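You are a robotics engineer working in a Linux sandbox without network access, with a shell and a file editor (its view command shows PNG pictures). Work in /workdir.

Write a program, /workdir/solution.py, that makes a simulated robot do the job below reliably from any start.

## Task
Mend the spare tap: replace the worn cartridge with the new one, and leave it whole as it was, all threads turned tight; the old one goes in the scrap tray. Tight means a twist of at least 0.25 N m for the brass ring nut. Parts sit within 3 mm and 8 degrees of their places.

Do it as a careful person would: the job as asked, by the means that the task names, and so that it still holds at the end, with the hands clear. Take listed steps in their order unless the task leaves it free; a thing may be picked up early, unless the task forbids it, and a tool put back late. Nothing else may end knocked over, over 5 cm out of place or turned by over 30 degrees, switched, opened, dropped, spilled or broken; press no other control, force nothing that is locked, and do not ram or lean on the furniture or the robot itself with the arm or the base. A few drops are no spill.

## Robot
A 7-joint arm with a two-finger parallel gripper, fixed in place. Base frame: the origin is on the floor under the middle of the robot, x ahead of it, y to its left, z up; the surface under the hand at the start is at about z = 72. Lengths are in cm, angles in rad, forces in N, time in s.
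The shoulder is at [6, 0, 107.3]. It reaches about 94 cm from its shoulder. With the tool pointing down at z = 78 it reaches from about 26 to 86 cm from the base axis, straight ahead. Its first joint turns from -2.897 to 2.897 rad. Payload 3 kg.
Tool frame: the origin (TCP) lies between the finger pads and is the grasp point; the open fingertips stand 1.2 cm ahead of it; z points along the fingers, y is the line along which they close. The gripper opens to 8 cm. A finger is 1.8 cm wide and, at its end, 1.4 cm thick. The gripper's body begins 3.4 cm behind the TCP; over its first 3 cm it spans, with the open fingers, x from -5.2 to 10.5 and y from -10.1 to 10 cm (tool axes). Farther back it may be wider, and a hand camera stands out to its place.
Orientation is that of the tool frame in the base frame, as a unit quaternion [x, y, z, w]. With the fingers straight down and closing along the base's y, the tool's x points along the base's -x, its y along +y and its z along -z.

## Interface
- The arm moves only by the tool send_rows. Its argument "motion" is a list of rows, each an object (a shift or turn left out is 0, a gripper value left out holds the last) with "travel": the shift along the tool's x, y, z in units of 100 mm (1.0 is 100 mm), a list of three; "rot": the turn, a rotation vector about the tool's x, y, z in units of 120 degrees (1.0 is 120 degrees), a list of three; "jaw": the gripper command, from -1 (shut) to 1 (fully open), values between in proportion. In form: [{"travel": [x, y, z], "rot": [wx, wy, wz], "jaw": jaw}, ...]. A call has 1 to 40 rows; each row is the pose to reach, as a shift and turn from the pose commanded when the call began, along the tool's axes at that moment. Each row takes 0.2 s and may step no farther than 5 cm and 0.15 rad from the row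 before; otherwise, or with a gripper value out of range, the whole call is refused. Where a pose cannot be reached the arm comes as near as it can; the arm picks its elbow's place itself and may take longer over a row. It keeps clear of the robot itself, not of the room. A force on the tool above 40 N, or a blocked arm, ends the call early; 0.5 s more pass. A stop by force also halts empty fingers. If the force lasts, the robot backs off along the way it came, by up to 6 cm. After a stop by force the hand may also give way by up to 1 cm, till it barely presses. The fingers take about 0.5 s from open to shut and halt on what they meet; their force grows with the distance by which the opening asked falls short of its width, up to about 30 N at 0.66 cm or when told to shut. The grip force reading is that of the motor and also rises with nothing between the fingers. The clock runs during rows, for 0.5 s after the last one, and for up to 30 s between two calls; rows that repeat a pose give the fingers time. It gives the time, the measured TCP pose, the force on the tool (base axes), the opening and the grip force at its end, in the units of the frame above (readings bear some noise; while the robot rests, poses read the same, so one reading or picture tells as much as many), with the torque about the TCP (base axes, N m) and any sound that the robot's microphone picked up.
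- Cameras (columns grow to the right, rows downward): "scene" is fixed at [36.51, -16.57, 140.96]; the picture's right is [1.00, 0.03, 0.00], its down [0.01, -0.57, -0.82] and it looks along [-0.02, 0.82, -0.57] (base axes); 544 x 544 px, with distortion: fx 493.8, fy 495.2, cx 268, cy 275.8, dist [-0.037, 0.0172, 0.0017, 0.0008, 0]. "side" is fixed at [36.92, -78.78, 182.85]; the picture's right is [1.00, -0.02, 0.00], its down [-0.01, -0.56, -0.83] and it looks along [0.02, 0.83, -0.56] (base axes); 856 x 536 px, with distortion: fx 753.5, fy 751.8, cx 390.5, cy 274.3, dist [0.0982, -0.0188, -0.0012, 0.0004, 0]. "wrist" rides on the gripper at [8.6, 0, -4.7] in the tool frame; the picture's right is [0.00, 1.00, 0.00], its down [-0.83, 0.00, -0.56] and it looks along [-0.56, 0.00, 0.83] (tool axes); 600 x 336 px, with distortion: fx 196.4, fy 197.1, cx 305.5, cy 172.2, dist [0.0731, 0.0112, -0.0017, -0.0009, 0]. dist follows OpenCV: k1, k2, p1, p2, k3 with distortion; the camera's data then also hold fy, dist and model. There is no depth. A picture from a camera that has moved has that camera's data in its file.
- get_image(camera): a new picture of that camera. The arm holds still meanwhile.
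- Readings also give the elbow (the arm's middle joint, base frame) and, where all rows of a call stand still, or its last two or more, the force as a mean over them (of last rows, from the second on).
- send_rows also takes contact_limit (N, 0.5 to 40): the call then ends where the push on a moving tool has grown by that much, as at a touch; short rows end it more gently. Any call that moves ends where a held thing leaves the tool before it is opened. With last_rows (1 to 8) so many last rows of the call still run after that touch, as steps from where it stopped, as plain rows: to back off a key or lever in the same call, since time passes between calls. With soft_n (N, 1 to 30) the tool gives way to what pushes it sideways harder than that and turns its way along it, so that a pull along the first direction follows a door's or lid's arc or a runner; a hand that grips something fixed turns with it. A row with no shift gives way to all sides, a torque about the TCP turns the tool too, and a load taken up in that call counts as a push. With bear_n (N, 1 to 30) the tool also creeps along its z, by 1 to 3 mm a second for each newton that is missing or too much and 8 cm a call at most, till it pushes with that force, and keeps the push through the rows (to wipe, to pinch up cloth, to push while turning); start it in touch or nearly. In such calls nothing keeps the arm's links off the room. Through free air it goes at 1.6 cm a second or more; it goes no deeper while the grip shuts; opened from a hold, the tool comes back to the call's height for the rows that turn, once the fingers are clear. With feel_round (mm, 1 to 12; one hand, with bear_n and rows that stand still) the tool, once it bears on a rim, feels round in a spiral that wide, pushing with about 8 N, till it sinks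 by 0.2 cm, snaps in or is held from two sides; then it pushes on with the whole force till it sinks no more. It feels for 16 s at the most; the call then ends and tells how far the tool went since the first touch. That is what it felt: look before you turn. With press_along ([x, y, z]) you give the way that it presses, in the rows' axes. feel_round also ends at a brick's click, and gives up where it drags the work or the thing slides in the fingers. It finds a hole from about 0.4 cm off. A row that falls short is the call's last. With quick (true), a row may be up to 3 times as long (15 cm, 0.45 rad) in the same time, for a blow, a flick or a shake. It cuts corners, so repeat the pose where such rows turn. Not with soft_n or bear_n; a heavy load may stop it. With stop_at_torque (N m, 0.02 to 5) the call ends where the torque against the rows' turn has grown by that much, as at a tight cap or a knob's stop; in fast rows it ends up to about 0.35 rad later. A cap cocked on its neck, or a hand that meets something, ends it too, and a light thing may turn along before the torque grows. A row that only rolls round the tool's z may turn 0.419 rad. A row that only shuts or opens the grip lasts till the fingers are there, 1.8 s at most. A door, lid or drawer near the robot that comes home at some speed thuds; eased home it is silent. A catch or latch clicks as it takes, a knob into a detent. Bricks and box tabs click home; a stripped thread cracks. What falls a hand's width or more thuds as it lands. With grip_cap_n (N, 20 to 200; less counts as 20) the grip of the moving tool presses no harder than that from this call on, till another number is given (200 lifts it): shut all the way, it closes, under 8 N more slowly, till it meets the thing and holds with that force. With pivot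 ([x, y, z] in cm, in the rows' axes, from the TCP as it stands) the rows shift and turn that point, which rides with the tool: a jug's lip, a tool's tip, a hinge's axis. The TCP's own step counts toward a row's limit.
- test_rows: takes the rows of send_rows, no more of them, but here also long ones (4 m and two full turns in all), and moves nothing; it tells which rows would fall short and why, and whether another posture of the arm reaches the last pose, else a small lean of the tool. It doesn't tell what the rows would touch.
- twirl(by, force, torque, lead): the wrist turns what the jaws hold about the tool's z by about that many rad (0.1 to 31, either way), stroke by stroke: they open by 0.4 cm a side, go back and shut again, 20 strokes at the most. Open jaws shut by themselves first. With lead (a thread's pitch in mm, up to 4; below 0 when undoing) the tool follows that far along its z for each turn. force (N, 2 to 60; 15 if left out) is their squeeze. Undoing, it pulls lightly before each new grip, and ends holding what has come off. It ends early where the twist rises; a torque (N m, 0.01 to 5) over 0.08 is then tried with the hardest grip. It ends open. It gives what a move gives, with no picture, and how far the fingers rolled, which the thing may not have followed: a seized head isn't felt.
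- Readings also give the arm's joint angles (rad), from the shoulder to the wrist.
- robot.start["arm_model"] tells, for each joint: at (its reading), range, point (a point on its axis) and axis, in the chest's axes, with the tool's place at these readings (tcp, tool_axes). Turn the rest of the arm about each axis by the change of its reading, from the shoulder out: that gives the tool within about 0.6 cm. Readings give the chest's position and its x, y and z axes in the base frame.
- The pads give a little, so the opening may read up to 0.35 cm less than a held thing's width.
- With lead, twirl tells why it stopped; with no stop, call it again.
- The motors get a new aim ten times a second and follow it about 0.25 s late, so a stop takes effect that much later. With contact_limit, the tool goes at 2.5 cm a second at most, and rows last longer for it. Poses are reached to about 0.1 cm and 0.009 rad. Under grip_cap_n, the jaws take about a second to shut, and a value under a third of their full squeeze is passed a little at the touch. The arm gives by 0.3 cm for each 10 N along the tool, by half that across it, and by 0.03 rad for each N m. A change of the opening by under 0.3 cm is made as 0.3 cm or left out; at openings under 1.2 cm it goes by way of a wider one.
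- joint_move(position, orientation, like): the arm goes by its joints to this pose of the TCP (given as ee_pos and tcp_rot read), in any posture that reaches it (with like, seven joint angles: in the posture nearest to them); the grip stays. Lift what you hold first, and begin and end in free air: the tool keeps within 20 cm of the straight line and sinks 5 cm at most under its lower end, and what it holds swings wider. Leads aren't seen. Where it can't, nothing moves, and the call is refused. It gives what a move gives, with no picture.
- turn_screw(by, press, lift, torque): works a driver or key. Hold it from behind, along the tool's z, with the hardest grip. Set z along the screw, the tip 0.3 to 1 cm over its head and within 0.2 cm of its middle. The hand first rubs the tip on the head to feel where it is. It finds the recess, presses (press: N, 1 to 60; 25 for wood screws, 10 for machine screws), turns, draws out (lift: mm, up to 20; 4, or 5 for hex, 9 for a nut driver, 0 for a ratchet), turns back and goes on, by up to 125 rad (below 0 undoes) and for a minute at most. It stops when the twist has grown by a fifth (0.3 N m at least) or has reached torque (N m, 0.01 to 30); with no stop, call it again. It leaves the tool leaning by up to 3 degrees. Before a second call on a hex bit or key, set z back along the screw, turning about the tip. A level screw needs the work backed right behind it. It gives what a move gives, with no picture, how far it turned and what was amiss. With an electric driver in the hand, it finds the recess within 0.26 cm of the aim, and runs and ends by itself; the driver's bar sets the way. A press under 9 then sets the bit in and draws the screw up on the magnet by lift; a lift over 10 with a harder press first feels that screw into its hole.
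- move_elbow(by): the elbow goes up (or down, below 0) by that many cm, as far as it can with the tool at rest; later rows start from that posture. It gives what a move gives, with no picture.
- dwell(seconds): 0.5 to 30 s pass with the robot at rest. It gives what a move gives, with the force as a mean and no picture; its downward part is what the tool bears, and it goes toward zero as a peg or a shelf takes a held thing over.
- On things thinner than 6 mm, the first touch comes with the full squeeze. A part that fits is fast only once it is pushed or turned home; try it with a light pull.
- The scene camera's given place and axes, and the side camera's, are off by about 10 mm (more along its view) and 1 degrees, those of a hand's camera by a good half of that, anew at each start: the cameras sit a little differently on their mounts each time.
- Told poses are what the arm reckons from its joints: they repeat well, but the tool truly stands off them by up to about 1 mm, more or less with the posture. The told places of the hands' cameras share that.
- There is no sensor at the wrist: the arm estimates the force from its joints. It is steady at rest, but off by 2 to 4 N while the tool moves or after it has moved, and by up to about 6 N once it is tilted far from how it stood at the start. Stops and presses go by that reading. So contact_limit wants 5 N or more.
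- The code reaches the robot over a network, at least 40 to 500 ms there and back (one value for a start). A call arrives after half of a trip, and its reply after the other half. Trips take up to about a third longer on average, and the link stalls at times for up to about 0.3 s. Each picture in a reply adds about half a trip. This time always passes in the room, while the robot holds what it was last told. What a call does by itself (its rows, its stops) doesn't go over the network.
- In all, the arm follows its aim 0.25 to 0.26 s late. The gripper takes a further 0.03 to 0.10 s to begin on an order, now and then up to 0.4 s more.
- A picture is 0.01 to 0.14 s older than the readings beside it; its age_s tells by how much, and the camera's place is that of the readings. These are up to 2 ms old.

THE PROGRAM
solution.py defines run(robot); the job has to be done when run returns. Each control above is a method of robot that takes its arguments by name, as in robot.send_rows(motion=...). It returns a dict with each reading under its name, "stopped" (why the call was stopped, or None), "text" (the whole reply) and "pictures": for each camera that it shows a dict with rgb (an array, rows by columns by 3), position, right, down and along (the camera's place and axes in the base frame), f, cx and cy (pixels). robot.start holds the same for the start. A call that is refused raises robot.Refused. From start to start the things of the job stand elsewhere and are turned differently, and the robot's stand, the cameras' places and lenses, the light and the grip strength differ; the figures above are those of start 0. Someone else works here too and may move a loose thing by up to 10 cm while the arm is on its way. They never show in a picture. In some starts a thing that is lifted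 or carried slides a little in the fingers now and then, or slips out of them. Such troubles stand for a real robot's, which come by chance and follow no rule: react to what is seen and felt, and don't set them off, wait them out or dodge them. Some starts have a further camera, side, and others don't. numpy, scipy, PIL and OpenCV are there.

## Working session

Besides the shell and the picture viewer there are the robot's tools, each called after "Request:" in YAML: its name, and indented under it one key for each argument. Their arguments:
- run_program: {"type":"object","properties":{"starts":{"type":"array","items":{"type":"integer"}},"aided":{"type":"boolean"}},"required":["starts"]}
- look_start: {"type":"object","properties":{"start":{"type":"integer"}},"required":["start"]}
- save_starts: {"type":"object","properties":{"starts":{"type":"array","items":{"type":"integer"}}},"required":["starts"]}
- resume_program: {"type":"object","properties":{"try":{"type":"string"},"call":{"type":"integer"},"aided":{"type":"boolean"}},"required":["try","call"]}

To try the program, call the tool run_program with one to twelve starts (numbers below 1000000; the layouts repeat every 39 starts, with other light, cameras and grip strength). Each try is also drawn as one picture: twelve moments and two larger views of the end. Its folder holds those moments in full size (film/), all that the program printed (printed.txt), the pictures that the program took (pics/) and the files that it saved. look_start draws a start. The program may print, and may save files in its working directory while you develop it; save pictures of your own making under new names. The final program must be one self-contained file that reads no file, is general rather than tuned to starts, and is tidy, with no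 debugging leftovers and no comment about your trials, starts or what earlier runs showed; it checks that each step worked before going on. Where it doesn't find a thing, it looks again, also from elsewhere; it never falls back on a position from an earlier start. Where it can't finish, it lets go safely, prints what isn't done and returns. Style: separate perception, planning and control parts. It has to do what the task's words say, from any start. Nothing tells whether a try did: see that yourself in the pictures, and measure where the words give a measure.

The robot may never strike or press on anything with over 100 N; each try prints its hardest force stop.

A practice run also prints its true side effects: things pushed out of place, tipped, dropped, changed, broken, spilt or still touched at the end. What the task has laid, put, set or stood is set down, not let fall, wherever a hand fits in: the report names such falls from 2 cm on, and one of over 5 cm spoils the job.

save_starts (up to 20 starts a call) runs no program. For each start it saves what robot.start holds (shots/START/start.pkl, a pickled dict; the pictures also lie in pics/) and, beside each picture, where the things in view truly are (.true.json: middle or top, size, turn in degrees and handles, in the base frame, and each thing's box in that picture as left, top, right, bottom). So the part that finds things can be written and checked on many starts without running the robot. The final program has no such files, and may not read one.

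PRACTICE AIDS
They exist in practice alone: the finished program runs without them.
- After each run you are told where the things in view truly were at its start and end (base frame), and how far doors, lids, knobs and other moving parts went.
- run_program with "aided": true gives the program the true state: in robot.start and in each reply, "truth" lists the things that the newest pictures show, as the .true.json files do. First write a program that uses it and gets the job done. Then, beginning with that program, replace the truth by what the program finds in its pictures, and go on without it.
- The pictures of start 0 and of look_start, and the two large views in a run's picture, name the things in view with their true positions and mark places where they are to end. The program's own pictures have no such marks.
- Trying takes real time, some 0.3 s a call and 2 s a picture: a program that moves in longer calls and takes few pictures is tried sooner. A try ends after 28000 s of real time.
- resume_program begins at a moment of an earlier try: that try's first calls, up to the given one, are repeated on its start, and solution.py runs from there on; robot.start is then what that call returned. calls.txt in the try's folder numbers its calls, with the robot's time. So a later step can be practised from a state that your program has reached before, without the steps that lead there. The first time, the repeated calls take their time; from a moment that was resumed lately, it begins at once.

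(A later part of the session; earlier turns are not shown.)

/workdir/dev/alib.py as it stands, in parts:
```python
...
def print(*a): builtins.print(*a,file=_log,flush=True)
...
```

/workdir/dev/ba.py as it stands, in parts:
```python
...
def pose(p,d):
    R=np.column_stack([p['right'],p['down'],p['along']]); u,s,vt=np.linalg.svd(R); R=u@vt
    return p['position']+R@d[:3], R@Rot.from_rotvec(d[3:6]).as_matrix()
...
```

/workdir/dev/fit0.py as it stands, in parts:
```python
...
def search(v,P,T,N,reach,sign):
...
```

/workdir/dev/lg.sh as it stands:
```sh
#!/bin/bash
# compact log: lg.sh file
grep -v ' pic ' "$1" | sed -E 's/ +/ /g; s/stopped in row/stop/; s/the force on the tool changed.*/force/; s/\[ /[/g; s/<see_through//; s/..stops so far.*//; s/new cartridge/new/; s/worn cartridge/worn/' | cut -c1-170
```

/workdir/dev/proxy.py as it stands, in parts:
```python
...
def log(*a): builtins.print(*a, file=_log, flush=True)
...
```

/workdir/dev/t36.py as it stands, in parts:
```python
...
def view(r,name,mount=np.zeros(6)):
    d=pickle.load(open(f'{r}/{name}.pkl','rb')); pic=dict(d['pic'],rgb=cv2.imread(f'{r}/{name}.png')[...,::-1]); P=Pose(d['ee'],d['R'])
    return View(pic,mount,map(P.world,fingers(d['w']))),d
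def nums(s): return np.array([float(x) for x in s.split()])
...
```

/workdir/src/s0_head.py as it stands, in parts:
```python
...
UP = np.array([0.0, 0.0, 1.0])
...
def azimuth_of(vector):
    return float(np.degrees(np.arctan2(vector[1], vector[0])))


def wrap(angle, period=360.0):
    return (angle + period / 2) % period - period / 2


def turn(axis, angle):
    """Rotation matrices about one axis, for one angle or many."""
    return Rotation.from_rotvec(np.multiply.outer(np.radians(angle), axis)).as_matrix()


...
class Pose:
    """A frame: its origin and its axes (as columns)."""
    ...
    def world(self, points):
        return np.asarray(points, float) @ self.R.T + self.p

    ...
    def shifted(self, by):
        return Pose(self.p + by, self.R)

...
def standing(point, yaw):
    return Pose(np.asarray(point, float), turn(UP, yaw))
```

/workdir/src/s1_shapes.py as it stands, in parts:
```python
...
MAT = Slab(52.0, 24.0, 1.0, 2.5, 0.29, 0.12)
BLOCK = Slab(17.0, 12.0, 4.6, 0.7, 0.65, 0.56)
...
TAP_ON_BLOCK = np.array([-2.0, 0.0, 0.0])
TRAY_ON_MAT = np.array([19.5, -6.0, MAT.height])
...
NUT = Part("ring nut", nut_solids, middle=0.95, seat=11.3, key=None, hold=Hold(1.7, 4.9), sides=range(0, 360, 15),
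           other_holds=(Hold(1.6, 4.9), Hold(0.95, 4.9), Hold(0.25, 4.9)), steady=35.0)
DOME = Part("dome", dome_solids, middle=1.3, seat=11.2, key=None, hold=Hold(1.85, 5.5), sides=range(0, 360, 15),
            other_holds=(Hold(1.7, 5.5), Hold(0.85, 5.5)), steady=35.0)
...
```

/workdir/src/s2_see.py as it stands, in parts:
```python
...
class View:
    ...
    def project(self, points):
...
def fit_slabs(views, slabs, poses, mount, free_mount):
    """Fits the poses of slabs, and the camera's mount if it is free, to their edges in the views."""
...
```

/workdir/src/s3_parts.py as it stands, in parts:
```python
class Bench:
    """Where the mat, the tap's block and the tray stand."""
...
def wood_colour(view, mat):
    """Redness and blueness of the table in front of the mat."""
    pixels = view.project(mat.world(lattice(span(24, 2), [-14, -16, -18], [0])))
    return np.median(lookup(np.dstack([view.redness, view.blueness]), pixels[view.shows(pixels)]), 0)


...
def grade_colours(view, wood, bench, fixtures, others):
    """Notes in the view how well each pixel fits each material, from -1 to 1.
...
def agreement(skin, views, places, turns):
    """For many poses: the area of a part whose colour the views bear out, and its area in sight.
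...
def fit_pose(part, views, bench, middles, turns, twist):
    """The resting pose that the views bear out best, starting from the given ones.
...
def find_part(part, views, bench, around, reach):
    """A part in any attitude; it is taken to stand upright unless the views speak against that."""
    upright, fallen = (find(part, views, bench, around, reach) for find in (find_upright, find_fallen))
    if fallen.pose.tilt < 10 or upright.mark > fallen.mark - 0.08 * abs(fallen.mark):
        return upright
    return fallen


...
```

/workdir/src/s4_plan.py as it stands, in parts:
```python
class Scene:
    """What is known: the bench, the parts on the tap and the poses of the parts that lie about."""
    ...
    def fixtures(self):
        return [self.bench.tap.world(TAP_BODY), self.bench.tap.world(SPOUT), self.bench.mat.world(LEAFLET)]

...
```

```bash
cd /workdir; dev/lg.sh runs/065_start1017/log.txt | sed -n '/set_aside ======== lever True/,/set_aside ======== dome/p' | grep -E 'DROP|## locate|close_on<pick|feel<land|confirm LOST|left the|nudge' | sed -E 's/rib True.*//; s/q3 .* w / w /; s/t[0-9]+ //' | cut -c1-130 | head -50
```

```text
 !!!! DROP dome at [-2.76 -4.85 20.4 ]
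 ## locate dome not loose 
 ## locate dome not loose 
 ## locate dome at [-18.32 -28.22 1.59] yaw -178 tilt 179 | err [0.06 0.01 -0.01] yaw -0 tilt 180 
 ## confirm LOST [11.26 57.11 73.29]
 ## locate dome at [-18.36 -28.23 1.6 ] yaw 48 tilt 179 | err [0.05 -0. -0. ] yaw -0 tilt 180 
133 jaws<close_on<pick n3 [-18.35 -28.2 73.77] [348 -21 0]  w 5.46 
135 feel<land<carry n7 [-22.29 -19.71 75.13] [359 68 1]  w 5.46 off[-0.14 0. 0.01] tilt 91 
 ## locate dome at [-19.72 -16.42 1.56] yaw 91 tilt 180 | err [0.03 -0.01 -0.04] yaw -0 tilt 180 
 ## confirm LOST [18.63 66.39 73.26]
 ## locate dome at [-19.71 -16.45 1.59] yaw 133 tilt 179 | err [0.04 -0.03 -0.01] yaw -0 tilt 180 
169 jaws<close_on<pick n3 [-19.76 -16.43 73.7 ] [253 -23 2]  w 5.45 
171 feel<land<carry n8 [-22.36 -19.83 75.21] [360 68 0]  w 5.45 off[-0.05 0.07 -0.09] tilt 89 
 ## locate dome at [-18.75 -17.06 1.6 ] yaw 88 tilt 179 | err [-0.05 -0.07 0. ] yaw 0 tilt 180 
 ## confirm LOST [18.85 65.23 73.3 ]
 ## locate dome at [-18.72 -17.06 1.66] yaw 116 tilt 177 | err [-0.03 0.01 0.06] yaw 0 tilt 180 
200 jaws<close_on<pick n3 [-18.73 -17.04 73.79] [266 -25 -1]  w 5.38 
202 feel<land<carry n8 [-22.36 -19.82 75.2 ] [359 68 1]  w 5.32 off[-0.34 0.07 0.24] tilt 87 
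 ## locate dome at [-18.82 -16.72 1.63] yaw -112 tilt 178 | err [-0.1 -0.05 0.03] yaw -0 tilt 180 
220 jaws<close_on<pick n3 [-18.82 -16.74 73.77] [188 -20 -1]  w 5.38 
221 travel<land<carry n21 [-21.02 -18.58 77. ] [292 0 0]  w 0.00 off[1.12 0.27 3.28] tilt 180 stop 20: the held thing left the too
 ## locate dome at [-19.95 -19.4 1.55] yaw -177 tilt 180 | err [-0.05 -0.04 -0.05] yaw 0 tilt 180 
 ## confirm LOST [16.35 64.46 73.25]
 ## locate dome at [-19.97 -19.38 1.61] yaw 42 tilt 178 | err [-0. -0.01 0.01] yaw -0 tilt 180 
250 jaws<close_on<pick n3 [-19.97 -19.39 73.71] [357 -21 0]  w 5.40 
252 feel<land<carry n8 [-22.37 -19.68 75.14] [360 67 0]  w 5.40 off[-0.17 -0.02 -0.04] tilt 91 stop 8: force
 ## locate dome at [-20.8 -23.06 1.77] yaw -94 tilt 91 | err [-0.04 -0.17 -0.04] yaw -0 tilt 90 
 ## confirm LOST [14.46 62.43 74.76]
 ## locate dome at [-20.82 -22.99 1.75] yaw -97 tilt 90 | err [-0.01 -0.19 -0.05] yaw 0 tilt 90 
281 jaws<close_on<pick n3 [-19.52 -21.86 74.8 ] [351 -30 -6]  w 5.42 
283 feel<land<carry n7 [-21.96 -19.47 74.42] [359 60 0]  w 5.42 off[-0.1 0.03 0.07] tilt 1 
 ## locate dome at [-21.95 -19.52 -0.99] yaw 0 tilt 0 | err [-0.04 -0.01 0.01] yaw -0 tilt 0 
```

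```bash
cd /workdir; cat > dev/t41.py <<'EOF'
exec(open('/workdir/dev/t36.py').read().split("for r in sys.argv")[0])
rows=[]
for r in sys.argv[1:]:
    L=open(r+'/log.txt').read().splitlines()
    if not any(re.search(r'## locate (ring nut|dome) at.*tilt (8\d|9\d) \|',l) for l in L): continue
    m=next(filter(None,(re.search(r'## survey tap \[(.*?)\] yaw (\S+)',l) for l in L)))
    T=standing(nums(m.group(1)),float(m.group(2))); block=Pose(T.world(-TAP_ON_BLOCK),T.R); mat=block.shifted(-UP)
    V=[view(r,re.search(r'pic (\S+)',l).group(1))[0] for l in L if 'pic p' in l and 'measure_bench' in l][-5:]
    (mat,block),mount=fit_slabs(V,[MAT,BLOCK],[mat,block],np.zeros(6),True)
    B=Bench(mat,block,mat@standing(TRAY_ON_MAT,0)); wood=wood_colour(V[0],mat); S=Scene(B); pics=[]; laid=None
    for l in L:
        if 'pic p' in l: pics.append(re.search(r'pic (\S+)',l).group(1))
        m=re.search(r'feel<land<(carry|shift).*\] \[ *(\d+) +(-?\d+) +-?\d+\] q3.*tilt (\d+)',l)
        if m: laid=(int(m.group(2)),int(m.group(3)),int(m.group(4)))
        if 'DROP' in l or 'left the tool' in l: laid=None
        m=re.search(r'## locate (ring nut|dome) at.*tilt (8\d|9\d) \|',l)
        if m and laid and laid[1]>50 and 75<laid[2]<105:
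            part=NUT if m.group(1)=='ring nut' else DOME
            W=[view(r,n,mount) for n in pics[-3:]]; t=W[-1][1]['truth']['brass ring nut' if part is NUT else 'chrome dome']; W=[w[0] for w in W]
            for v in W: grade_colours(v,wood,B,[c[::7] for c in S.fixtures()],[])
            s=find_part(part,W,B,np.array(t['centre']),6); az=azimuth_of(s.pose.R[:,2]); mid=s.pose.world(part.centre)
            f=fit_pose(part,W,B,mid[None],(s.pose.R@turn([1,0,0],180))[None],[3,3,3])
            good,bad=(s,f) if abs(wrap(az-laid[0]))<90 else (f,s)
            ag=lambda x:[round(float(y[0]),1) for y in agreement(part.fine,W,x.pose.p[None],x.pose.R[None])]
            print(r[9:],part.name,'laid',laid[0],'seen %.0f'%(az%360),'OK' if good is s else 'FLIP','good',ag(good),round(good.pose.tilt),'bad',ag(bad),round(bad.pose.tilt),flush=True)
            if len(rows)<2:
                rows.append(np.hstack([cv2.resize(cv2.getRectSubPix(np.ascontiguousarray(v.rgb[...,::-1]).astype(np.uint8),(80,80),tuple(map(float,v.project(mid[None])[0]))),(320,320)) for v in W]))
cv2.imwrite('v/a.png',np.vstack(rows))
EOF
OMP_NUM_THREADS=1 python dev/t41.py runs/065_start10* runs/060_start10* runs/03[6-9]_start* 2>&1 | tail -50
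```

```text
start1012 ring nut laid 330 seen 151 FLIP good [11.5, 13.6] 91 bad [11.9, 14.1] 91
start1012 ring nut laid 330 seen 150 FLIP good [11.6, 13.9] 91 bad [12.0, 14.2] 90
start1012 ring nut laid 330 seen 150 FLIP good [11.4, 13.5] 90 bad [11.9, 14.1] 90
start1012 ring nut laid 330 seen 151 FLIP good [11.5, 13.5] 90 bad [11.9, 14.1] 90
start1012 ring nut laid 330 seen 150 FLIP good [11.4, 13.5] 90 bad [11.8, 14.1] 90
start1012 ring nut laid 330 seen 150 FLIP good [11.4, 13.4] 90 bad [11.8, 14.1] 90
start1012 ring nut laid 330 seen 150 FLIP good [11.3, 13.4] 90 bad [11.8, 14.1] 91
start1012 ring nut laid 330 seen 150 FLIP good [11.3, 13.8] 90 bad [11.6, 14.2] 90
start1012 ring nut laid 330 seen 151 FLIP good [11.1, 13.4] 90 bad [11.6, 14.1] 90
start1013 dome laid 329 seen 329 OK good [11.8, 15.5] 90 bad [10.3, 15.3] 90
start1013 dome laid 329 seen 329 OK good [11.7, 15.7] 90 bad [10.1, 15.5] 90
start1016 dome laid 329 seen 322 OK good [11.9, 16.0] 94 bad [10.4, 16.2] 90
start1017 dome laid 360 seen 355 OK good [9.7, 15.4] 90 bad [5.9, 8.3] 90
start1017 dome laid 360 seen 352 OK good [9.8, 15.8] 90 bad [8.6, 15.6] 90
start1018 ring nut laid 360 seen 360 OK good [11.3, 14.0] 92 bad [10.9, 14.0] 91
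start1020 dome laid 331 seen 330 OK good [12.0, 15.8] 90 bad [10.9, 15.6] 90
start1021 dome laid 330 seen 331 OK good [12.4, 15.7] 91 bad [11.3, 15.8] 90
start1000 dome laid 330 seen 325 OK good [11.5, 15.6] 90 bad [10.0, 15.8] 90
start1000 dome laid 330 seen 326 OK good [11.9, 15.8] 90 bad [10.4, 15.9] 90
start1001 ring nut laid 360 seen 359 OK good [11.4, 13.9] 93 bad [10.9, 13.6] 90
start1008 ring nut laid 300 seen 116 FLIP good [9.4, 13.7] 91 bad [9.5, 14.2] 90
start1008 ring nut laid 360 seen 358 OK good [11.3, 13.9] 92 bad [11.0, 13.6] 90
start1009 dome laid 330 seen 320 OK good [10.7, 16.0] 96 bad [9.7, 16.2] 90
start1009 dome laid 330 seen 325 OK good [11.3, 16.0] 94 bad [10.0, 15.8] 90
start63 ring nut laid 330 seen 147 FLIP good [11.3, 13.6] 90 bad [11.9, 14.2] 90
start63 ring nut laid 330 seen 148 FLIP good [11.5, 13.6] 90 bad [12.1, 14.2] 90
start63 ring nut laid 330 seen 147 FLIP good [11.5, 13.8] 90 bad [12.0, 14.2] 90
start64 ring nut laid 360 seen 0 OK good [11.4, 13.7] 90 bad [11.4, 13.8] 90
start65 dome laid 360 seen 360 OK good [10.3, 15.8] 91 bad [9.0, 15.7] 90
start91 dome laid 330 seen 322 OK good [11.6, 15.9] 93 bad [10.6, 15.7] 90
```

View /workdir/v/a.png

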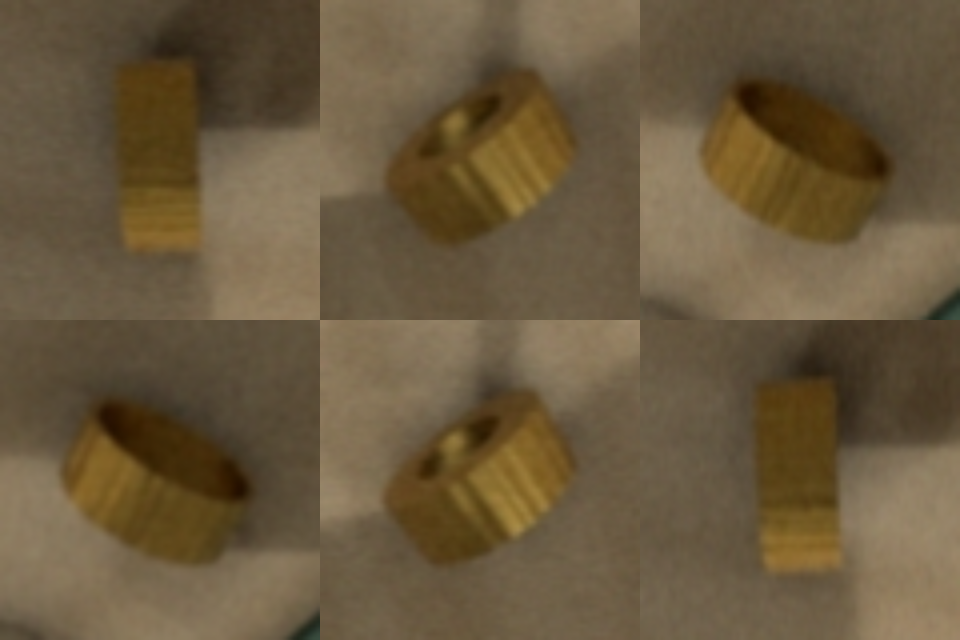

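```bash
cd /workdir && wc -l src/*.py && cat dev/build.sh && cat src/s0_head.py src/s1*.py
```

```text
   92 src/s0_head.py
  233 src/s1_shapes.py
  145 src/s2_see.py
  233 src/s3_parts.py
  371 src/s4_plan.py
  284 src/s5_control.py
  337 src/s6_job.py
 1695 total
#!/bin/bash
# build.sh [extra dev files]
cd /workdir; cat src/s*.py > solution.py; for f in "$@"; do cat dev/$f >> solution.py; done
"""Mend the spare tap: strip it, change the cartridge and build it up again.

Lengths are in cm and angles in degrees unless a name says otherwise. The file has four parts:
the shapes of the things, perception, planning and control.
"""
from dataclasses import dataclass, replace
from itertools import chain, islice, product

import cv2
import numpy as np
from scipy.ndimage import gaussian_filter1d, maximum_filter1d
from scipy.optimize import least_squares
from scipy.spatial import KDTree
from scipy.spatial.transform import Rotation

UP = np.array([0.0, 0.0, 1.0])


class Trouble(Exception):
    """A step did not work and cannot be put right."""


def unit(vector):
    return vector / (np.linalg.norm(vector, axis=-1, keepdims=True) + 1e-12)


def heading(azimuth):
    """The level direction at this azimuth."""
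    return np.array([np.cos(np.radians(azimuth)), np.sin(np.radians(azimuth)), 0.0])


def azimuth_of(vector):
    return float(np.degrees(np.arctan2(vector[1], vector[0])))


def wrap(angle, period=360.0):
    return (angle + period / 2) % period - period / 2


def turn(axis, angle):
    """Rotation matrices about one axis, for one angle or many."""
    return Rotation.from_rotvec(np.multiply.outer(np.radians(angle), axis)).as_matrix()


def at_height(point, z):
    return np.array([point[0], point[1], z])


def lattice(*axes):
    return np.stack(np.meshgrid(*axes, indexing="ij"), -1).reshape(-1, len(axes))


def span(half, step):
    count = int(round(half / step))
    return step * np.arange(-count, count + 1)


@dataclass
class Pose:
    """A frame: its origin and its axes (as columns)."""

    p: np.ndarray
    R: np.ndarray

    def __matmul__(self, other):
        return Pose(self.p + self.R @ other.p, self.R @ other.R)

    def inverse(self):
        return Pose(-self.R.T @ self.p, self.R.T)

    def world(self, points):
        return np.asarray(points, float) @ self.R.T + self.p

    def local(self, points):
        return (np.asarray(points, float) - self.p) @ self.R

    def shifted(self, by):
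        return Pose(self.p + by, self.R)

    @property
    def yaw(self):
        return azimuth_of(self.R[:, 0])

    @property
    def tilt(self):
        return float(np.degrees(np.arccos(np.clip(self.R[2, 2], -1, 1))))


def standing(point, yaw):
    return Pose(np.asarray(point, float), turn(UP, yaw))


# ----------------------------------------------------------------------------------------------
# Shapes
# ----------------------------------------------------------------------------------------------

TABLE_Z = 72.0


@dataclass
class Slab:
    """A flat box with rounded edges; its frame lies in the middle of its underside."""

    length: float
    width: float
    height: float
    corner: float
    top_round: float
    foot_round: float

    def inset(self, local):
        """How far points lie inside the plan of the slab; negative outside."""
        return (np.array([self.length, self.width]) / 2 - np.abs(local[..., :2])).min(-1)

    def corners(self):
        return lattice([-0.5, 0.5], [-0.5, 0.5], [0.0, 1.0]) * [self.length, self.width, self.height]

    def outline(self, eye, count):
        """Points of the outline seen from `eye`, with their directions along and across it."""
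        half = np.array([self.length, self.width, 0.0]) / 2
        out = np.repeat([[0.0, -1, 0], [1, 0, 0], [0, 1, 0], [-1, 0, 0]], count, 0)
        along = np.cross(UP, out)
        share = np.tile((np.arange(count) + 0.5) * 2 / count - 1, 4)[:, None]
        points = out * half + along * (half - self.corner) * share
        near = ((eye - points) * out).sum(1) > 0
        radius = np.where(near, self.foot_round, self.top_round)[:, None]
        points = points - radius * out
        points[:, 2] = np.where(near, self.foot_round, self.height - self.top_round)
        across = unit(np.cross(along, points - eye))
        across *= np.sign((across * out).sum(1))[:, None]
        return points + radius * across, along, across


MAT = Slab(52.0, 24.0, 1.0, 2.5, 0.29, 0.12)
BLOCK = Slab(17.0, 12.0, 4.6, 0.7, 0.65, 0.56)
TRAY = Slab(11.0, 10.0, 2.2, 1.5, 0.1, 0.3)
MAT_Z = TABLE_Z + MAT.height
BLOCK_TOP_Z = MAT_Z + 4.5
TRAY_FLOOR_Z = MAT_Z + 0.4
TRAY_WALL = 0.6
TAP_ON_BLOCK = np.array([-2.0, 0.0, 0.0])
TRAY_ON_MAT = np.array([19.5, -6.0, MAT.height])
WORK_MIDDLE, WORK_HALF = np.array([0.0, -10.0]), np.array([44.0, 24.0])


def drum(points, radius, low, high, rounding=0.0):
    """Signed distance from an upright cylinder with a rounded top edge."""
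    out = np.hypot(points[..., 0], points[..., 1]) - radius + rounding
    over = points[..., 2] - high + rounding
    shell = np.hypot(np.maximum(out, 0), np.maximum(over, 0)) + np.minimum(np.maximum(out, over), 0)
    return np.maximum(shell - rounding, low - points[..., 2])


def brick(points, centre, half):
    return (np.abs(points - centre) - half).max(-1)


def lever_solids(points):
    """The lever has its blade towards x."""
    cap = np.linalg.norm(points - [0, 0, -0.45], axis=-1) - 3.95
    side = drum(points, 2.2, 0, 9) + 0.2 * np.clip(points[..., 2] - 1.95, 0, 1) ** 2
    hub = np.maximum(np.maximum(side, cap), -drum(points, 1.3, -1, 1.0))
    flat = (points - [1.8, 0, 2.7]) @ turn([0, -1, 0], 9.5)
    blade = np.maximum(drum(flat - np.clip(flat * [1, 0, 0], 0, 7.4), 1.15, -0.6, 0), -flat[..., 0])
    return {"chrome": np.minimum(hub, blade)}


def dome_solids(points):
    hollow = np.minimum(drum(points, 2.5, -1, 2.1), drum(points, 1.3, -1, 9))
    return {"chrome": np.maximum(drum(points, 2.75, 0, 2.55, 0.6), -hollow)}


def nut_solids(points):
    hollow = np.minimum(drum(points, 2.0, -1, 1.5), drum(points, 1.3, -1, 9))
    return {"brass": np.maximum(drum(points, 2.42, 0, 1.9), -hollow)}


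def cartridge_solids(colour):
    """A cartridge has its rib towards x."""
    def solids(points):
        body = np.minimum(drum(points, 1.75, 0, 3.6), drum(points, 1.2, 0, 5.0))
        stem, rib = brick(points, [0, 0, 5.9], [0.45, 0.45, 1.0]), brick(points, [1.7, 0, 1.6], [0.25, 0.2, 1.5])
        return {colour: body, "white": np.minimum(stem, rib)}
    return solids


class Skin:
    """Points spread evenly over a part, with their normals, materials and lines of sight."""

    SIGHTS = unit(lattice(*[np.linspace(-1, 1, 8)] * 3))

    def __init__(self, solids, spacing):
        def distance(points):
            return np.min(list(solids(points).values()), 0)

        def slope(points):
            return unit(np.stack([distance(points + d) - distance(points - d) for d in 0.01 * np.eye(3)], -1))

        askew = turn(unit(np.array([1.0, 2.0, 3.0])), 50)
        cells = lattice(*[span(12, 3 * spacing)] * 3) @ askew
        cells = cells[np.abs(distance(cells)) < 3 * spacing]
        grid = (cells[:, None] + lattice(*[span(spacing, spacing)] * 3) @ askew).reshape(-1, 3)
        points = grid[np.abs(distance(grid)) < spacing / 2]
        self.normals = slope(points)
        points = points - self.normals * distance(points)[:, None]
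        on_face = np.abs(distance(points)) < 0.01
        self.points, self.normals = points[on_face], self.normals[on_face]
        self.materials = list(solids(self.points))
        self.material = np.argmin(list(solids(self.points).values()), 0)
        self.weight = spacing ** 2 * np.where(np.array(self.materials)[self.material] == "white", 3.0, 1.0)
        self.open = self.normals @ self.SIGHTS.T > -0.2
        for length in (0.5, 0.9, 1.4, 2.0, 2.7, 3.5, 4.5):
            self.open &= distance((self.points + 0.1 * self.normals)[:, None] + length * self.SIGHTS) > 0
        self.inner = (self.normals[:, :2] * self.points[:, :2]).sum(1) < -1.5

    def clear(self, directions):
        """Whether the part itself leaves each point in sight from its direction."""
        cube = directions / np.abs(directions).max(-1, keepdims=True)
        cell = np.rint((cube + 1) * 3.5).astype(int) @ [64, 8, 1]
        return self.open[np.arange(len(self.points)), cell]


@dataclass
class Hold:
    """A place where the fingers can take a part, and its width there.

    They close across the part's z, or with a `roll` of 90 along it.
    """

    height: float
    width: float
    x: float = 0.0
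    roll: float = 0.0

    def grip(self, axes):
        return Pose(np.array([self.x, 0.0, self.height]), turn([1, 0, 0], self.roll) @ axes)


@dataclass(eq=False)
class Part:
    """A part of the tap; its frame lies in the middle of its foot.

    `middle` is the height of its bulk, `seat` that of its foot over the tap's when it is home,
    and `key` the azimuth that it must have on the tap, if any. For fitting it is taken by `hold`,
    from one of its `sides`; `other_holds` serve to move it. Let go, it rights itself from a tilt
    of up to `steady`.
    """

    name: str
    solids: object
    middle: float
    seat: float
    key: object
    hold: Hold
    sides: range
    other_holds: tuple
    steady: float

    def __post_init__(self):
        self.coarse, self.fine = Skin(self.solids, 0.6), Skin(self.solids, 0.22)
        self.centre = self.middle * UP
        self.radius = np.linalg.norm(self.fine.points - self.centre, axis=1).max()
        self.keyed = self.key is not None


CARTRIDGE = dict(middle=2.2, seat=9.2, key=-90.0, hold=Hold(6.35, 0.9), sides=range(0, 360, 90),
                 other_holds=(Hold(2.4, 3.5), Hold(5.2, 2.4), Hold(6.6, 1.05)), steady=12.0)
WORN = Part("worn cartridge", cartridge_solids("brown"), **CARTRIDGE)
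NEW = Part("new cartridge", cartridge_solids("blue"), **CARTRIDGE)
NUT = Part("ring nut", nut_solids, middle=0.95, seat=11.3, key=None, hold=Hold(1.7, 4.9), sides=range(0, 360, 15),
           other_holds=(Hold(1.6, 4.9), Hold(0.95, 4.9), Hold(0.25, 4.9)), steady=35.0)
DOME = Part("dome", dome_solids, middle=1.3, seat=11.2, key=None, hold=Hold(1.85, 5.5), sides=range(0, 360, 15),
            other_holds=(Hold(1.7, 5.5), Hold(0.85, 5.5)), steady=35.0)
LEVER = Part("lever", lever_solids, middle=2.0, seat=13.85, key=0.0, hold=Hold(1.75, 4.4), sides=range(0, 360, 180),
             other_holds=(Hold(1.75, 4.4), Hold(0.8, 4.4), Hold(2.8, 2.3, x=4), Hold(3.4, 2.3, x=7.5),
                          Hold(3.0, 0.8, x=5.5, roll=90), Hold(3.5, 0.8, x=8.5, roll=90)), steady=25.0)


def block_of(low, high, step):
    """Points that fill a box."""
    return lattice(*[np.linspace(a, b, int(np.ceil((b - a) / step)) + 1) for a, b in zip(low, high)])


def rod(start, end, radius):
    """Points that fill a level-ended rod."""
    disc = block_of([-radius, -radius, 0], [radius, radius, 0], 0.3)
    disc = disc[np.linalg.norm(disc, axis=1) <= radius]
    return (np.linspace(start, end, 30)[:, None] + disc).reshape(-1, 3)


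def shell_of(box, step):
    """Points on the faces of a box, given by its lowest and highest corner."""
    points = block_of(*box, step)
    return points[(np.isclose(points, box[0]) | np.isclose(points, box[1])).any(1)]


FINGER_BOXES = np.array([[[-0.9, 0, -1.0], [0.9, 1.4, 1.2]], [[-1.1, 0.3, -3.4], [1.1, 2.8, -1.3]]])
PALM_BOXES = np.array([[[-3.2, -10.1, -9], [3.2, 10.1, -3.4]], [[3.2, -2, -11], [10.5, 2, -3.5]],
                       [[-5.25, -6, -9], [0, 6, -4.5]]])
FINGER = np.vstack([shell_of(box, 0.5) for box in FINGER_BOXES])
PALM = np.vstack([shell_of(box, 1.0) for box in PALM_BOXES] + [shell_of([[-5.2, -5.2, -28], [5.2, 5.2, -9]], 1.8)])


def fingers(opening):
    """Points of each of the two fingers, in the tool's frame."""
    return [(FINGER + [0, opening / 2, 0]) * [1, side, 1] for side in (-1, 1)]


def hand(*openings):
    """Points of the whole hand with the fingers at each of these openings, in the tool's frame."""
    return np.vstack([PALM] + [finger for opening in openings for finger in fingers(opening)])


def gap_to_hand(points, opening):
    """How near the points, given in the tool's frame, come to the hand."""
    folded = np.column_stack([points[:, 0], np.abs(points[:, 1]), points[:, 2]])
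    boxes = np.vstack([PALM_BOXES, FINGER_BOXES + [0, opening / 2, 0]])
    return min(brick(folded, (low + high) / 2, (high - low) / 2).min() for low, high in boxes)


TAP_BODY = rod([0, 0, 4.5], [0, 0, 12.6], 2.9)
TAP_TOP = rod([0, 0, 12.6], [0, 0, 18.0], 2.9)
SPOUT = np.vstack([rod([2, 0, 8.3], [16, 0, 11.8], 1.3), rod([2, 0, 6.1], [16, 0, 8.0], 1.3)])
LEAFLET = block_of([-34, 0, 0], [32, 26, 0], 0.3)
LEAFLET = LEAFLET + [0, 13, MAT.height] + np.outer(np.minimum(2.0 * LEAFLET[:, 1], 28), UP)
```

```bash
cd /workdir && cat src/s2*.py src/s3*.py
```

```text
# ----------------------------------------------------------------------------------------------
# Perception
# ----------------------------------------------------------------------------------------------


def soft(value, width):
    return 0.5 + 0.5 * np.tanh(value / width)


def disc(size):
    return cv2.getStructuringElement(cv2.MORPH_ELLIPSE, (int(size) | 1, int(size) | 1))


def lookup(image, pixels):
    """Interpolated values of an image at pixel positions; zero outside of it."""
    flat = pixels.reshape(-1, 2).astype(np.float32)
    padded = np.vstack([flat, np.zeros((1024 - len(flat) % 1024, 2), np.float32)])
    values = cv2.remap(image, padded.reshape(-1, 1024, 2), None, cv2.INTER_LINEAR)
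    return values.reshape(len(padded), -1)[:len(flat)].reshape(pixels.shape[:-1] + image.shape[2:])


class View:
    """One picture with its camera and the points of the fingers that it shows."""

    def __init__(self, picture, mount=np.zeros(6), fingers=()):
        self.rgb, self.fingers, self.grades = picture["rgb"].astype(np.float32), list(fingers), {}
        axes = np.column_stack([picture["right"], picture["down"], picture["along"]])
        self.told = Pose(np.array(picture["position"], float), Rotation.from_matrix(axes).as_matrix())
        self.focal = np.array([picture["f"], picture.get("fy", picture["f"])])
        self.centre = np.array([picture["cx"], picture["cy"]])
        self.lens = np.array(picture.get("dist", np.zeros(5)), float)
        self.size = np.array(self.rgb.shape[1::-1])
        self.remount(mount)
        logs = np.log(cv2.GaussianBlur(self.rgb, (0, 0), 0.7) + 6)
        self.redness, self.blueness = logs[..., 0] - logs[..., 1], logs[..., 2] - logs[..., 1]
        self.green = soft(-self.redness - self.blueness - 0.22, 0.06) * soft(0.03 - self.redness, 0.05)
        self.red = soft(self.redness - 0.45, 0.1) * soft(self.redness + self.blueness - 0.35, 0.1)

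    def remount(self, mount):
        """Corrects the told place of the camera by a shift and a rotation vector (rad)."""
        self.pose = self.told @ Pose(mount[:3], Rotation.from_rotvec(mount[3:]).as_matrix())

    def project(self, points):
        local = self.pose.local(points)
        depth = np.maximum(local[..., 2], 0.01)
        x, y = np.clip(local[..., 0] / depth, -3, 3), np.clip(local[..., 1] / depth, -3, 3)
        k1, k2, p1, p2, k3 = self.lens
        square = x * x + y * y
        gain = np.maximum(1 + square * (k1 + square * (k2 + square * k3)), 0.8)
        bent = [x * gain + 2 * p1 * x * y + p2 * (square + 2 * x * x),
                y * gain + 2 * p2 * x * y + p1 * (square + 2 * y * y)]
        return np.stack(bent, -1) * self.focal + self.centre

    def shows(self, pixels, margin=0):
        return ((pixels > margin) & (pixels < self.size - 1 - margin)).all(-1)


def search_mat(views, around):
    """Rough pose of the mat, by matching its plan to the pictures laid flat on the table."""
    steps = span(100, 1.0)
    floor = np.append(lattice(steps, steps) + around[:2], np.full((len(steps) ** 2, 1), MAT_Z), 1)
    plan = sum(lookup(np.dstack([v.green, v.red]), v.project(floor)) for v in views) / len(views)
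    plan = plan.reshape(len(steps), len(steps), 2)
    reach = span(34, 1.0)
    patch = lattice(reach, reach, [0.0]).reshape(len(reach), len(reach), 3)
    best = (-np.inf, None)
    for yaw in np.arange(0, 360, 3.0):
        local = patch @ turn(UP, yaw)
        tray = soft(TRAY.inset(local - TRAY_ON_MAT), 1.0)
        green = 2.0 * soft(MAT.inset(local), 1.0) * (1 - tray) - soft(MAT.inset(local) + 4, 1.0)
        fit = cv2.matchTemplate(plan, np.dstack([green, 2.0 * tray]).astype(np.float32), cv2.TM_CCORR)
        if fit.max() > best[0]:
            cell = np.array(np.unravel_index(fit.argmax(), fit.shape)) + len(reach) // 2
            best = (fit.max(), standing(at_height(around[:2] + steps[cell], TABLE_Z), yaw))
    return best[1] if best[0] > 150 else None


def search_slab(view, slab, guess, shade, half, twist):
    """Pose near `guess` at which `shade` is high just inside a slab's outline and low outside."""
    best, fit = guess, 0.0
    for reach, step, swing in ((half, 0.8, twist), (0.9, 0.3, 3.0), (0.3, 0.1, 1.0)):
        moves = lattice(span(reach, step), span(reach, step), span(swing, 5 * step))
        points, _, across = slab.outline(best.local(view.pose.p), 10)
        rim = np.stack([points - across * (0.2 + step / 2), points + across * (0.2 + step / 2)])
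        placed = np.einsum("nij,skj->nski", turn(UP, best.yaw + moves[:, 2]), rim)
        pixels = view.project(placed + (best.p + moves * [1, 1, 0])[:, None, None])
        values, seen = lookup(shade, pixels), view.shows(pixels).all(1)
        fits = ((values[:, 0] - values[:, 1]) * seen).mean(1)
        move, fit = moves[fits.argmax()], fits.max()
        best = standing(best.p + move * [1, 1, 0], best.yaw + move[2])
    return best, fit


def trace_outline(view, slab, pose, reach):
    """Edges between green and not green near a slab's outline: which, where and their normals."""
    points, along, across = slab.outline(pose.local(view.pose.p), 40)
    pixels = view.project(pose.world(points))
    tangent = unit(view.project(pose.world(points + 0.01 * along)) - pixels)
    normal = tangent[:, ::-1] * [1, -1]
    normal *= np.sign(((view.project(pose.world(points + 0.01 * across)) - pixels) * normal).sum(1))[:, None]
    if slab is not MAT:
        normal = -normal
    offsets = span(reach + 3, 0.5)
    line = pixels[:, None] + offsets[:, None] * normal[:, None]
    profile = np.mean([lookup(view.rgb[..., 0], line + k * tangent[:, None]) for k in (-1, 0, 1)], 0)
    slope = 2 * gaussian_filter1d(profile, 1.5, axis=1, order=1)
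    green = lookup(view.green, line)
    strength = slope[:, 6:-6] * ((green[:, :-12] > 0.5) & (green[:, 12:] < 0.5))
    peak = strength.argmax(1) + 6
    before, top, after = (slope[np.arange(len(peak)), peak + k] for k in (-1, 0, 1))
    found = (strength.max(1) > 4) & (top >= before) & (top >= after) & view.shows(pixels, reach + 4)
    offset = offsets[peak] + 0.25 * (before - after) / (before - 2 * top + after - 1e-9)
    return found, (pixels + offset[:, None] * normal)[found], normal[found]


def fit_slabs(views, slabs, poses, mount, free_mount):
    """Fits the poses of slabs, and the camera's mount if it is free, to their edges in the views."""
    values = np.concatenate([mount] + [[*pose.p[:2], pose.yaw] for pose in poses])
    first = 0 if free_mount else 6

    def unpack(free):
        values[first:] = free
        for view in views:
            view.remount(values[:6])
        return [standing([x, y, pose.p[2]], yaw) for (x, y, yaw), pose in zip(values[6:].reshape(-1, 3), poses)]

    def misfit(free):
        errors = []
        for slab, pose, traced in zip(slabs, unpack(free), edges):
            for view, (found, pixels, normals) in zip(views, traced):
                points = slab.outline(pose.local(view.pose.p), 40)[0][found]
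                errors.append(((view.project(pose.world(points)) - pixels) * normals).sum(1))
        return np.concatenate(errors)

    for reach in (9, 5, 3, 2) if free_mount else (4, 2):
        edges = [[trace_outline(view, slab, pose, reach) for view in views]
                 for slab, pose in zip(slabs, unpack(values[first:]))]
        if min(sum(found.sum() for found, _, _ in traced) for traced in edges) < 25:
            return None
        result = least_squares(misfit, values[first:].copy(), loss="cauchy", f_scale=reach / 6)
        fitted = unpack(result.x)
    return (fitted, values[:6].copy()) if np.median(np.abs(result.fun)) < 0.6 else None


class Bench:
    """Where the mat, the tap's block and the tray stand."""

    def __init__(self, mat, block, tray):
        self.mat, self.block, self.tray = mat, block, tray

    @property
    def tap(self):
        return Pose(self.block.world(TAP_ON_BLOCK), self.block.R)

    def within(self, points, margin=0.0):
        """Whether points lie over the stretch of table in front of the leaflet, by this margin."""
        return (np.abs(self.mat.local(points)[..., :2] - WORK_MIDDLE) < WORK_HALF - margin).all(-1)

    def ground(self, points, margin=0.0):
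        """Height of what lies under the points, with every step widened by `margin`."""
        height = np.where(MAT.inset(self.mat.local(points)) > -margin, MAT_Z, TABLE_Z)
        in_tray = TRAY.inset(self.tray.local(points))
        height = np.where(in_tray > -margin, MAT_Z + TRAY.height, height)
        height = np.where(in_tray > TRAY_WALL + margin, TRAY_FLOOR_Z, height)
        return np.where(BLOCK.inset(self.block.local(points)) > -margin, BLOCK_TOP_Z, height)


@dataclass
class Sighting:
    """A part's pose as fitted to views, with its mark and the area of it that they bear out."""

    part: Part
    pose: Pose
    mark: float
    support: float

    @property
    def credible(self):
        return self.support > (0.3 if blends_in(self.part, self.pose) else 1.5)


def blends_in(part, pose):
    """The worn cartridge has the colour of the block; on it, little but its stem stands out."""
    return part is WORN and pose.world(part.centre)[2] > BLOCK_TOP_Z


def covered(view, solids):
    """Mask of the pixels that these convex clouds of points cover."""
    mask = np.zeros(view.redness.shape, np.uint8)
    for points in solids:
        points = points[view.pose.local(points)[:, 2] > 1.0]
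        if len(points) > 2:
            cv2.fillConvexPoly(mask, cv2.convexHull(np.rint(view.project(points)).astype(np.int32)), 1)
    return cv2.dilate(mask, np.ones((3, 3))) > 0


def wood_colour(view, mat):
    """Redness and blueness of the table in front of the mat."""
    pixels = view.project(mat.world(lattice(span(24, 2), [-14, -16, -18], [0])))
    return np.median(lookup(np.dstack([view.redness, view.blueness]), pixels[view.shows(pixels)]), 0)


def is_bare(views, wood, spot):
    """Whether some view shows nothing but table round this spot."""
    for view in views:
        pixels = view.project(spot + lattice(span(4, 1), span(4, 1), [0]))
        colours = lookup(np.dstack([view.redness, view.blueness]), pixels)
        if view.shows(pixels).all() and (np.abs(colours - wood).max(1) < 0.12).mean() > 0.95:
            return True
    return False


def grade_colours(view, wood, bench, fixtures, others):
    """Notes in the view how well each pixel fits each material, from -1 to 1.

    Colours are taken relative to `wood`, that of the table. The `fixtures` and the `others` among
    the parts are masked wherever they could be mistaken for a material.
    """
    cm = view.focal[0] / (view.pose.p[2] - TABLE_Z)
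    red, blue = view.redness - wood[0], view.blueness - wood[1]
    lit = soft(view.rgb[..., 1] - 22, 8)
    grey = soft(blue - 0.1, 0.04) * soft(0.42 - blue, 0.08) * soft(red + 0.27, 0.05) * soft(0.06 - red, 0.05)
    wide = cv2.morphologyEx((grey > 0.3).astype(np.uint8), cv2.MORPH_OPEN, np.ones(disc(6 * cm).shape))
    grey = grey * (1 - cv2.dilate(wide, disc(cm)))
    scale = soft(-red - 0.05, 0.02) * soft(red + 0.2, 0.05) * soft(0.17 - blue, 0.04)
    brown = soft(red - 0.05, 0.03) * soft(0.35 - red, 0.05) * soft(blue + 0.3, 0.05)
    brown = np.where(covered(view, [bench.block.world(BLOCK.corners())]), 0.5, brown)
    brown = cv2.medianBlur(np.maximum(brown, scale).astype(np.float32), 3)
    brown = cv2.morphologyEx(brown, cv2.MORPH_CLOSE, disc(0.7 * cm))
    grades = {"chrome": (2 * grey - 1) * lit, "white": 2 * grey * lit - 1, "brown": 2 * brown - 1,
              "brass": 2 * soft(-blue - 0.28, 0.08) - 1, "blue": 2 * soft(blue - 0.42, 0.12) - 1}
    fixed, loose = covered(view, fixtures + view.fingers), covered(view, others)
    masks = {"blue": False, "brass": fixed | (loose & (grades["brass"] < 0))}
    view.grades = {name: np.where(masks.get(name, fixed | loose), -0.2, grade).astype(np.float32)
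                   for name, grade in grades.items()}


def agreement(skin, views, places, turns):
    """For many poses: the area of a part whose colour the views bear out, and its area in sight.

    Chrome counts only where it mirrors what is above it; elsewhere it looks like the table.
    """
    points, normals, turns = (a.astype(np.float32) for a in (skin.points, skin.normals, turns))
    world = points @ turns.transpose(0, 2, 1) + places[:, None].astype(np.float32)
    open_upwards = turns[:, 2, 2:] < 0
    support = area = 0.0
    for view in views:
        eye = np.einsum("nij,ni->nj", turns, view.pose.p - places).astype(np.float32)
        sight = unit(eye[:, None] - points)
        facing = np.einsum("nki,ki->nk", sight, normals)
        weight = np.maximum(facing, 0) * skin.clear(sight) * skin.weight * (~skin.inner | open_upwards)
        if "chrome" in skin.materials:
            mirrored = 2 * facing * (turns[:, 2] @ normals.T) - np.einsum("nki,ni->nk", sight, turns[:, 2])
            weight = weight * soft(mirrored + 2 * skin.inner, 0.2)
        pixels = view.project(world)
        for index, name in enumerate(skin.materials):
            made_of = skin.material == index
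            support = support + (weight[:, made_of] * lookup(view.grades[name], pixels[:, made_of])).sum(1)
        area = area + weight.sum(1)
    return support / len(views), area / len(views)


def settle(skin, bench, places, turns):
    """The places, raised or lowered till the part rests on what is under it."""
    world = skin.points @ turns.transpose(0, 2, 1) + places[:, None]
    return places + UP * (bench.ground(world, -0.4) - world[..., 2]).max(1)[:, None]


def climb(rate, middles, turns, shift, twist, rounds, brood=24):
    """Improves each of some poses by trying ever smaller random changes; the best comes first."""
    dice = np.random.default_rng(0)
    each = np.arange(len(middles))
    for scale in np.geomspace(1, 0.12, rounds):
        change = dice.normal(size=(len(each), brood, 6)) * scale * np.r_[shift, np.radians(twist)]
        change *= dice.random(change.shape) < 0.6
        change[:, 0] = 0
        moved = middles[:, None] + change[..., :3]
        twists = Rotation.from_rotvec(change[..., 3:].reshape(-1, 3)).as_matrix()
        turned = twists.reshape(-1, brood, 3, 3) @ turns[:, None]
        marks = rate(moved.reshape(-1, 3), turned.reshape(-1, 3, 3)).reshape(-1, brood)
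        pick = marks.argmax(1)
        middles, turns, marks = moved[each, pick], turned[each, pick], marks[each, pick]
    order = np.argsort(-marks)
    return middles[order], turns[order]


def spots(part, views, bench, around, reach, count):
    """The likeliest places for the middle of a part, from where the views show its colour."""
    steps = span(reach, 0.5)
    cells = lattice(steps, steps, [0.0]) + at_height(around, 0)
    cells[:, 2] = bench.ground(cells) + 2.2
    plan = np.mean([lookup(v.grades[part.fine.materials[0]], v.project(cells)) for v in views], 0)
    plan = np.where(bench.within(cells), plan, -1.0).reshape(len(steps), -1)
    plan = cv2.filter2D(plan, -1, disc(9) / disc(9).sum(), borderType=cv2.BORDER_CONSTANT).ravel()
    found = []
    for _ in range(count):
        found.append(cells[plan.argmax()])
        plan[np.linalg.norm(cells[:, :2] - found[-1][:2], axis=1) < 3.0] = -np.inf
    return np.array(found)


def fit_pose(part, views, bench, middles, turns, twist):
    """The resting pose that the views bear out best, starting from the given ones.

    A dome looks much the same from both ends, so it pays for surface that isn't borne out.
    """
    def places(skin, middles, turns):
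        return settle(skin, bench, middles - turns @ part.centre, turns)

    def rater(skin):
        def rate(middles, turns):
            support, area = agreement(skin, views, places(skin, middles, turns), turns)
            return support - area / 3 if part is DOME else support
        return rate

    rough, exact = rater(part.coarse), rater(part.fine)
    marks = np.concatenate([rough(middles[i:i + 500], turns[i:i + 500]) for i in range(0, len(turns), 500)])
    chosen = []
    for i in np.argsort(-marks):
        apart = np.linalg.norm(middles[chosen] - middles[i], axis=1)
        apart += 4 * np.linalg.norm(turns[chosen] - turns[i], axis=(1, 2))
        if len(chosen) < 12 and (apart > 2.5).all():
            chosen.append(i)
    middles, turns = climb(rough, middles[chosen], turns[chosen], [0.8, 0.8, 0], twist, 12)
    middles, turns = climb(exact, middles[:2], turns[:2], [0.15, 0.15, 0], np.divide(twist, 4), 8)
    place = places(part.fine, middles[:1], turns[:1])
    support = agreement(part.fine, views, place, turns[:1])[0]
    return Sighting(part, Pose(place[0], turns[0]), exact(middles[:1], turns[:1])[0], support[0])


def find_among(part, views, bench, middles, turns, twist):
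    """Fits a part, starting from every one of these middles with every one of these turns."""
    return fit_pose(part, views, bench, np.repeat(middles, len(turns), 0), np.tile(turns, (len(middles), 1, 1)), twist)


def find_upright(part, views, bench, around, reach):
    yaws = turn(UP, np.arange(0, 360, 15.0) if part.keyed else [0.0])
    return find_among(part, views, bench, spots(part, views, bench, around, reach, 4), yaws, [0, 0, 12 * part.keyed])


def find_fallen(part, views, bench, around, reach):
    leans = [(azimuth, tilt) for tilt in np.arange(0, 181, 22.5)
             for azimuth in np.linspace(0, 360, 1 + int(15 * np.sin(np.radians(tilt))), endpoint=False)]
    rolls = np.arange(0, 360, 20.0 if part is LEVER else 60.0) if part.keyed else [0.0]
    turns = Rotation.from_euler("ZYZ", [(*lean, roll) for lean in leans for roll in rolls], degrees=True)
    return find_among(part, views, bench, spots(part, views, bench, around, reach, 3), turns.as_matrix(), [14, 14, 14])


def find_part(part, views, bench, around, reach):
    """A part in any attitude; it is taken to stand upright unless the views speak against that."""
    upright, fallen = (find(part, views, bench, around, reach) for find in (find_upright, find_fallen))
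    if fallen.pose.tilt < 10 or upright.mark > fallen.mark - 0.08 * abs(fallen.mark):
        return upright
    return fallen


def find_again(part, view, bench, pose):
    """A part near the pose that it is thought to have."""
    return fit_pose(part, [view], bench, pose.world([part.centre]), pose.R[None], [0, 0, 6 * (part is LEVER)])


def find_rib(views, foot):
    """Azimuth of the pale rib on the upright blue cartridge, or None if no view shows it."""
    azimuths = np.arange(0, 360, 2.0)
    out = turn(UP, azimuths)[:, :, 0]
    points = foot + 1.9 * out[:, None] + np.outer(np.linspace(0.7, 2.9, 8), UP)
    pale = weight = 0.0
    for view in views:
        pixels = view.project(points)
        colour = lookup(view.rgb, pixels)
        bright = np.log(colour[..., 0] + 6).mean(1)
        facing = np.maximum(out @ unit(view.pose.p - foot - 2 * UP) - 0.1, 0) * view.shows(pixels).all(1)
        pale = pale + facing * (bright - np.maximum(np.roll(bright, 10), np.roll(bright, -10)))
        weight = weight + facing
    pale = gaussian_filter1d(pale / (weight + 0.05), 1.5, mode="wrap")
    return azimuths[pale.argmax()] if pale.max() > 0.33 else None
```

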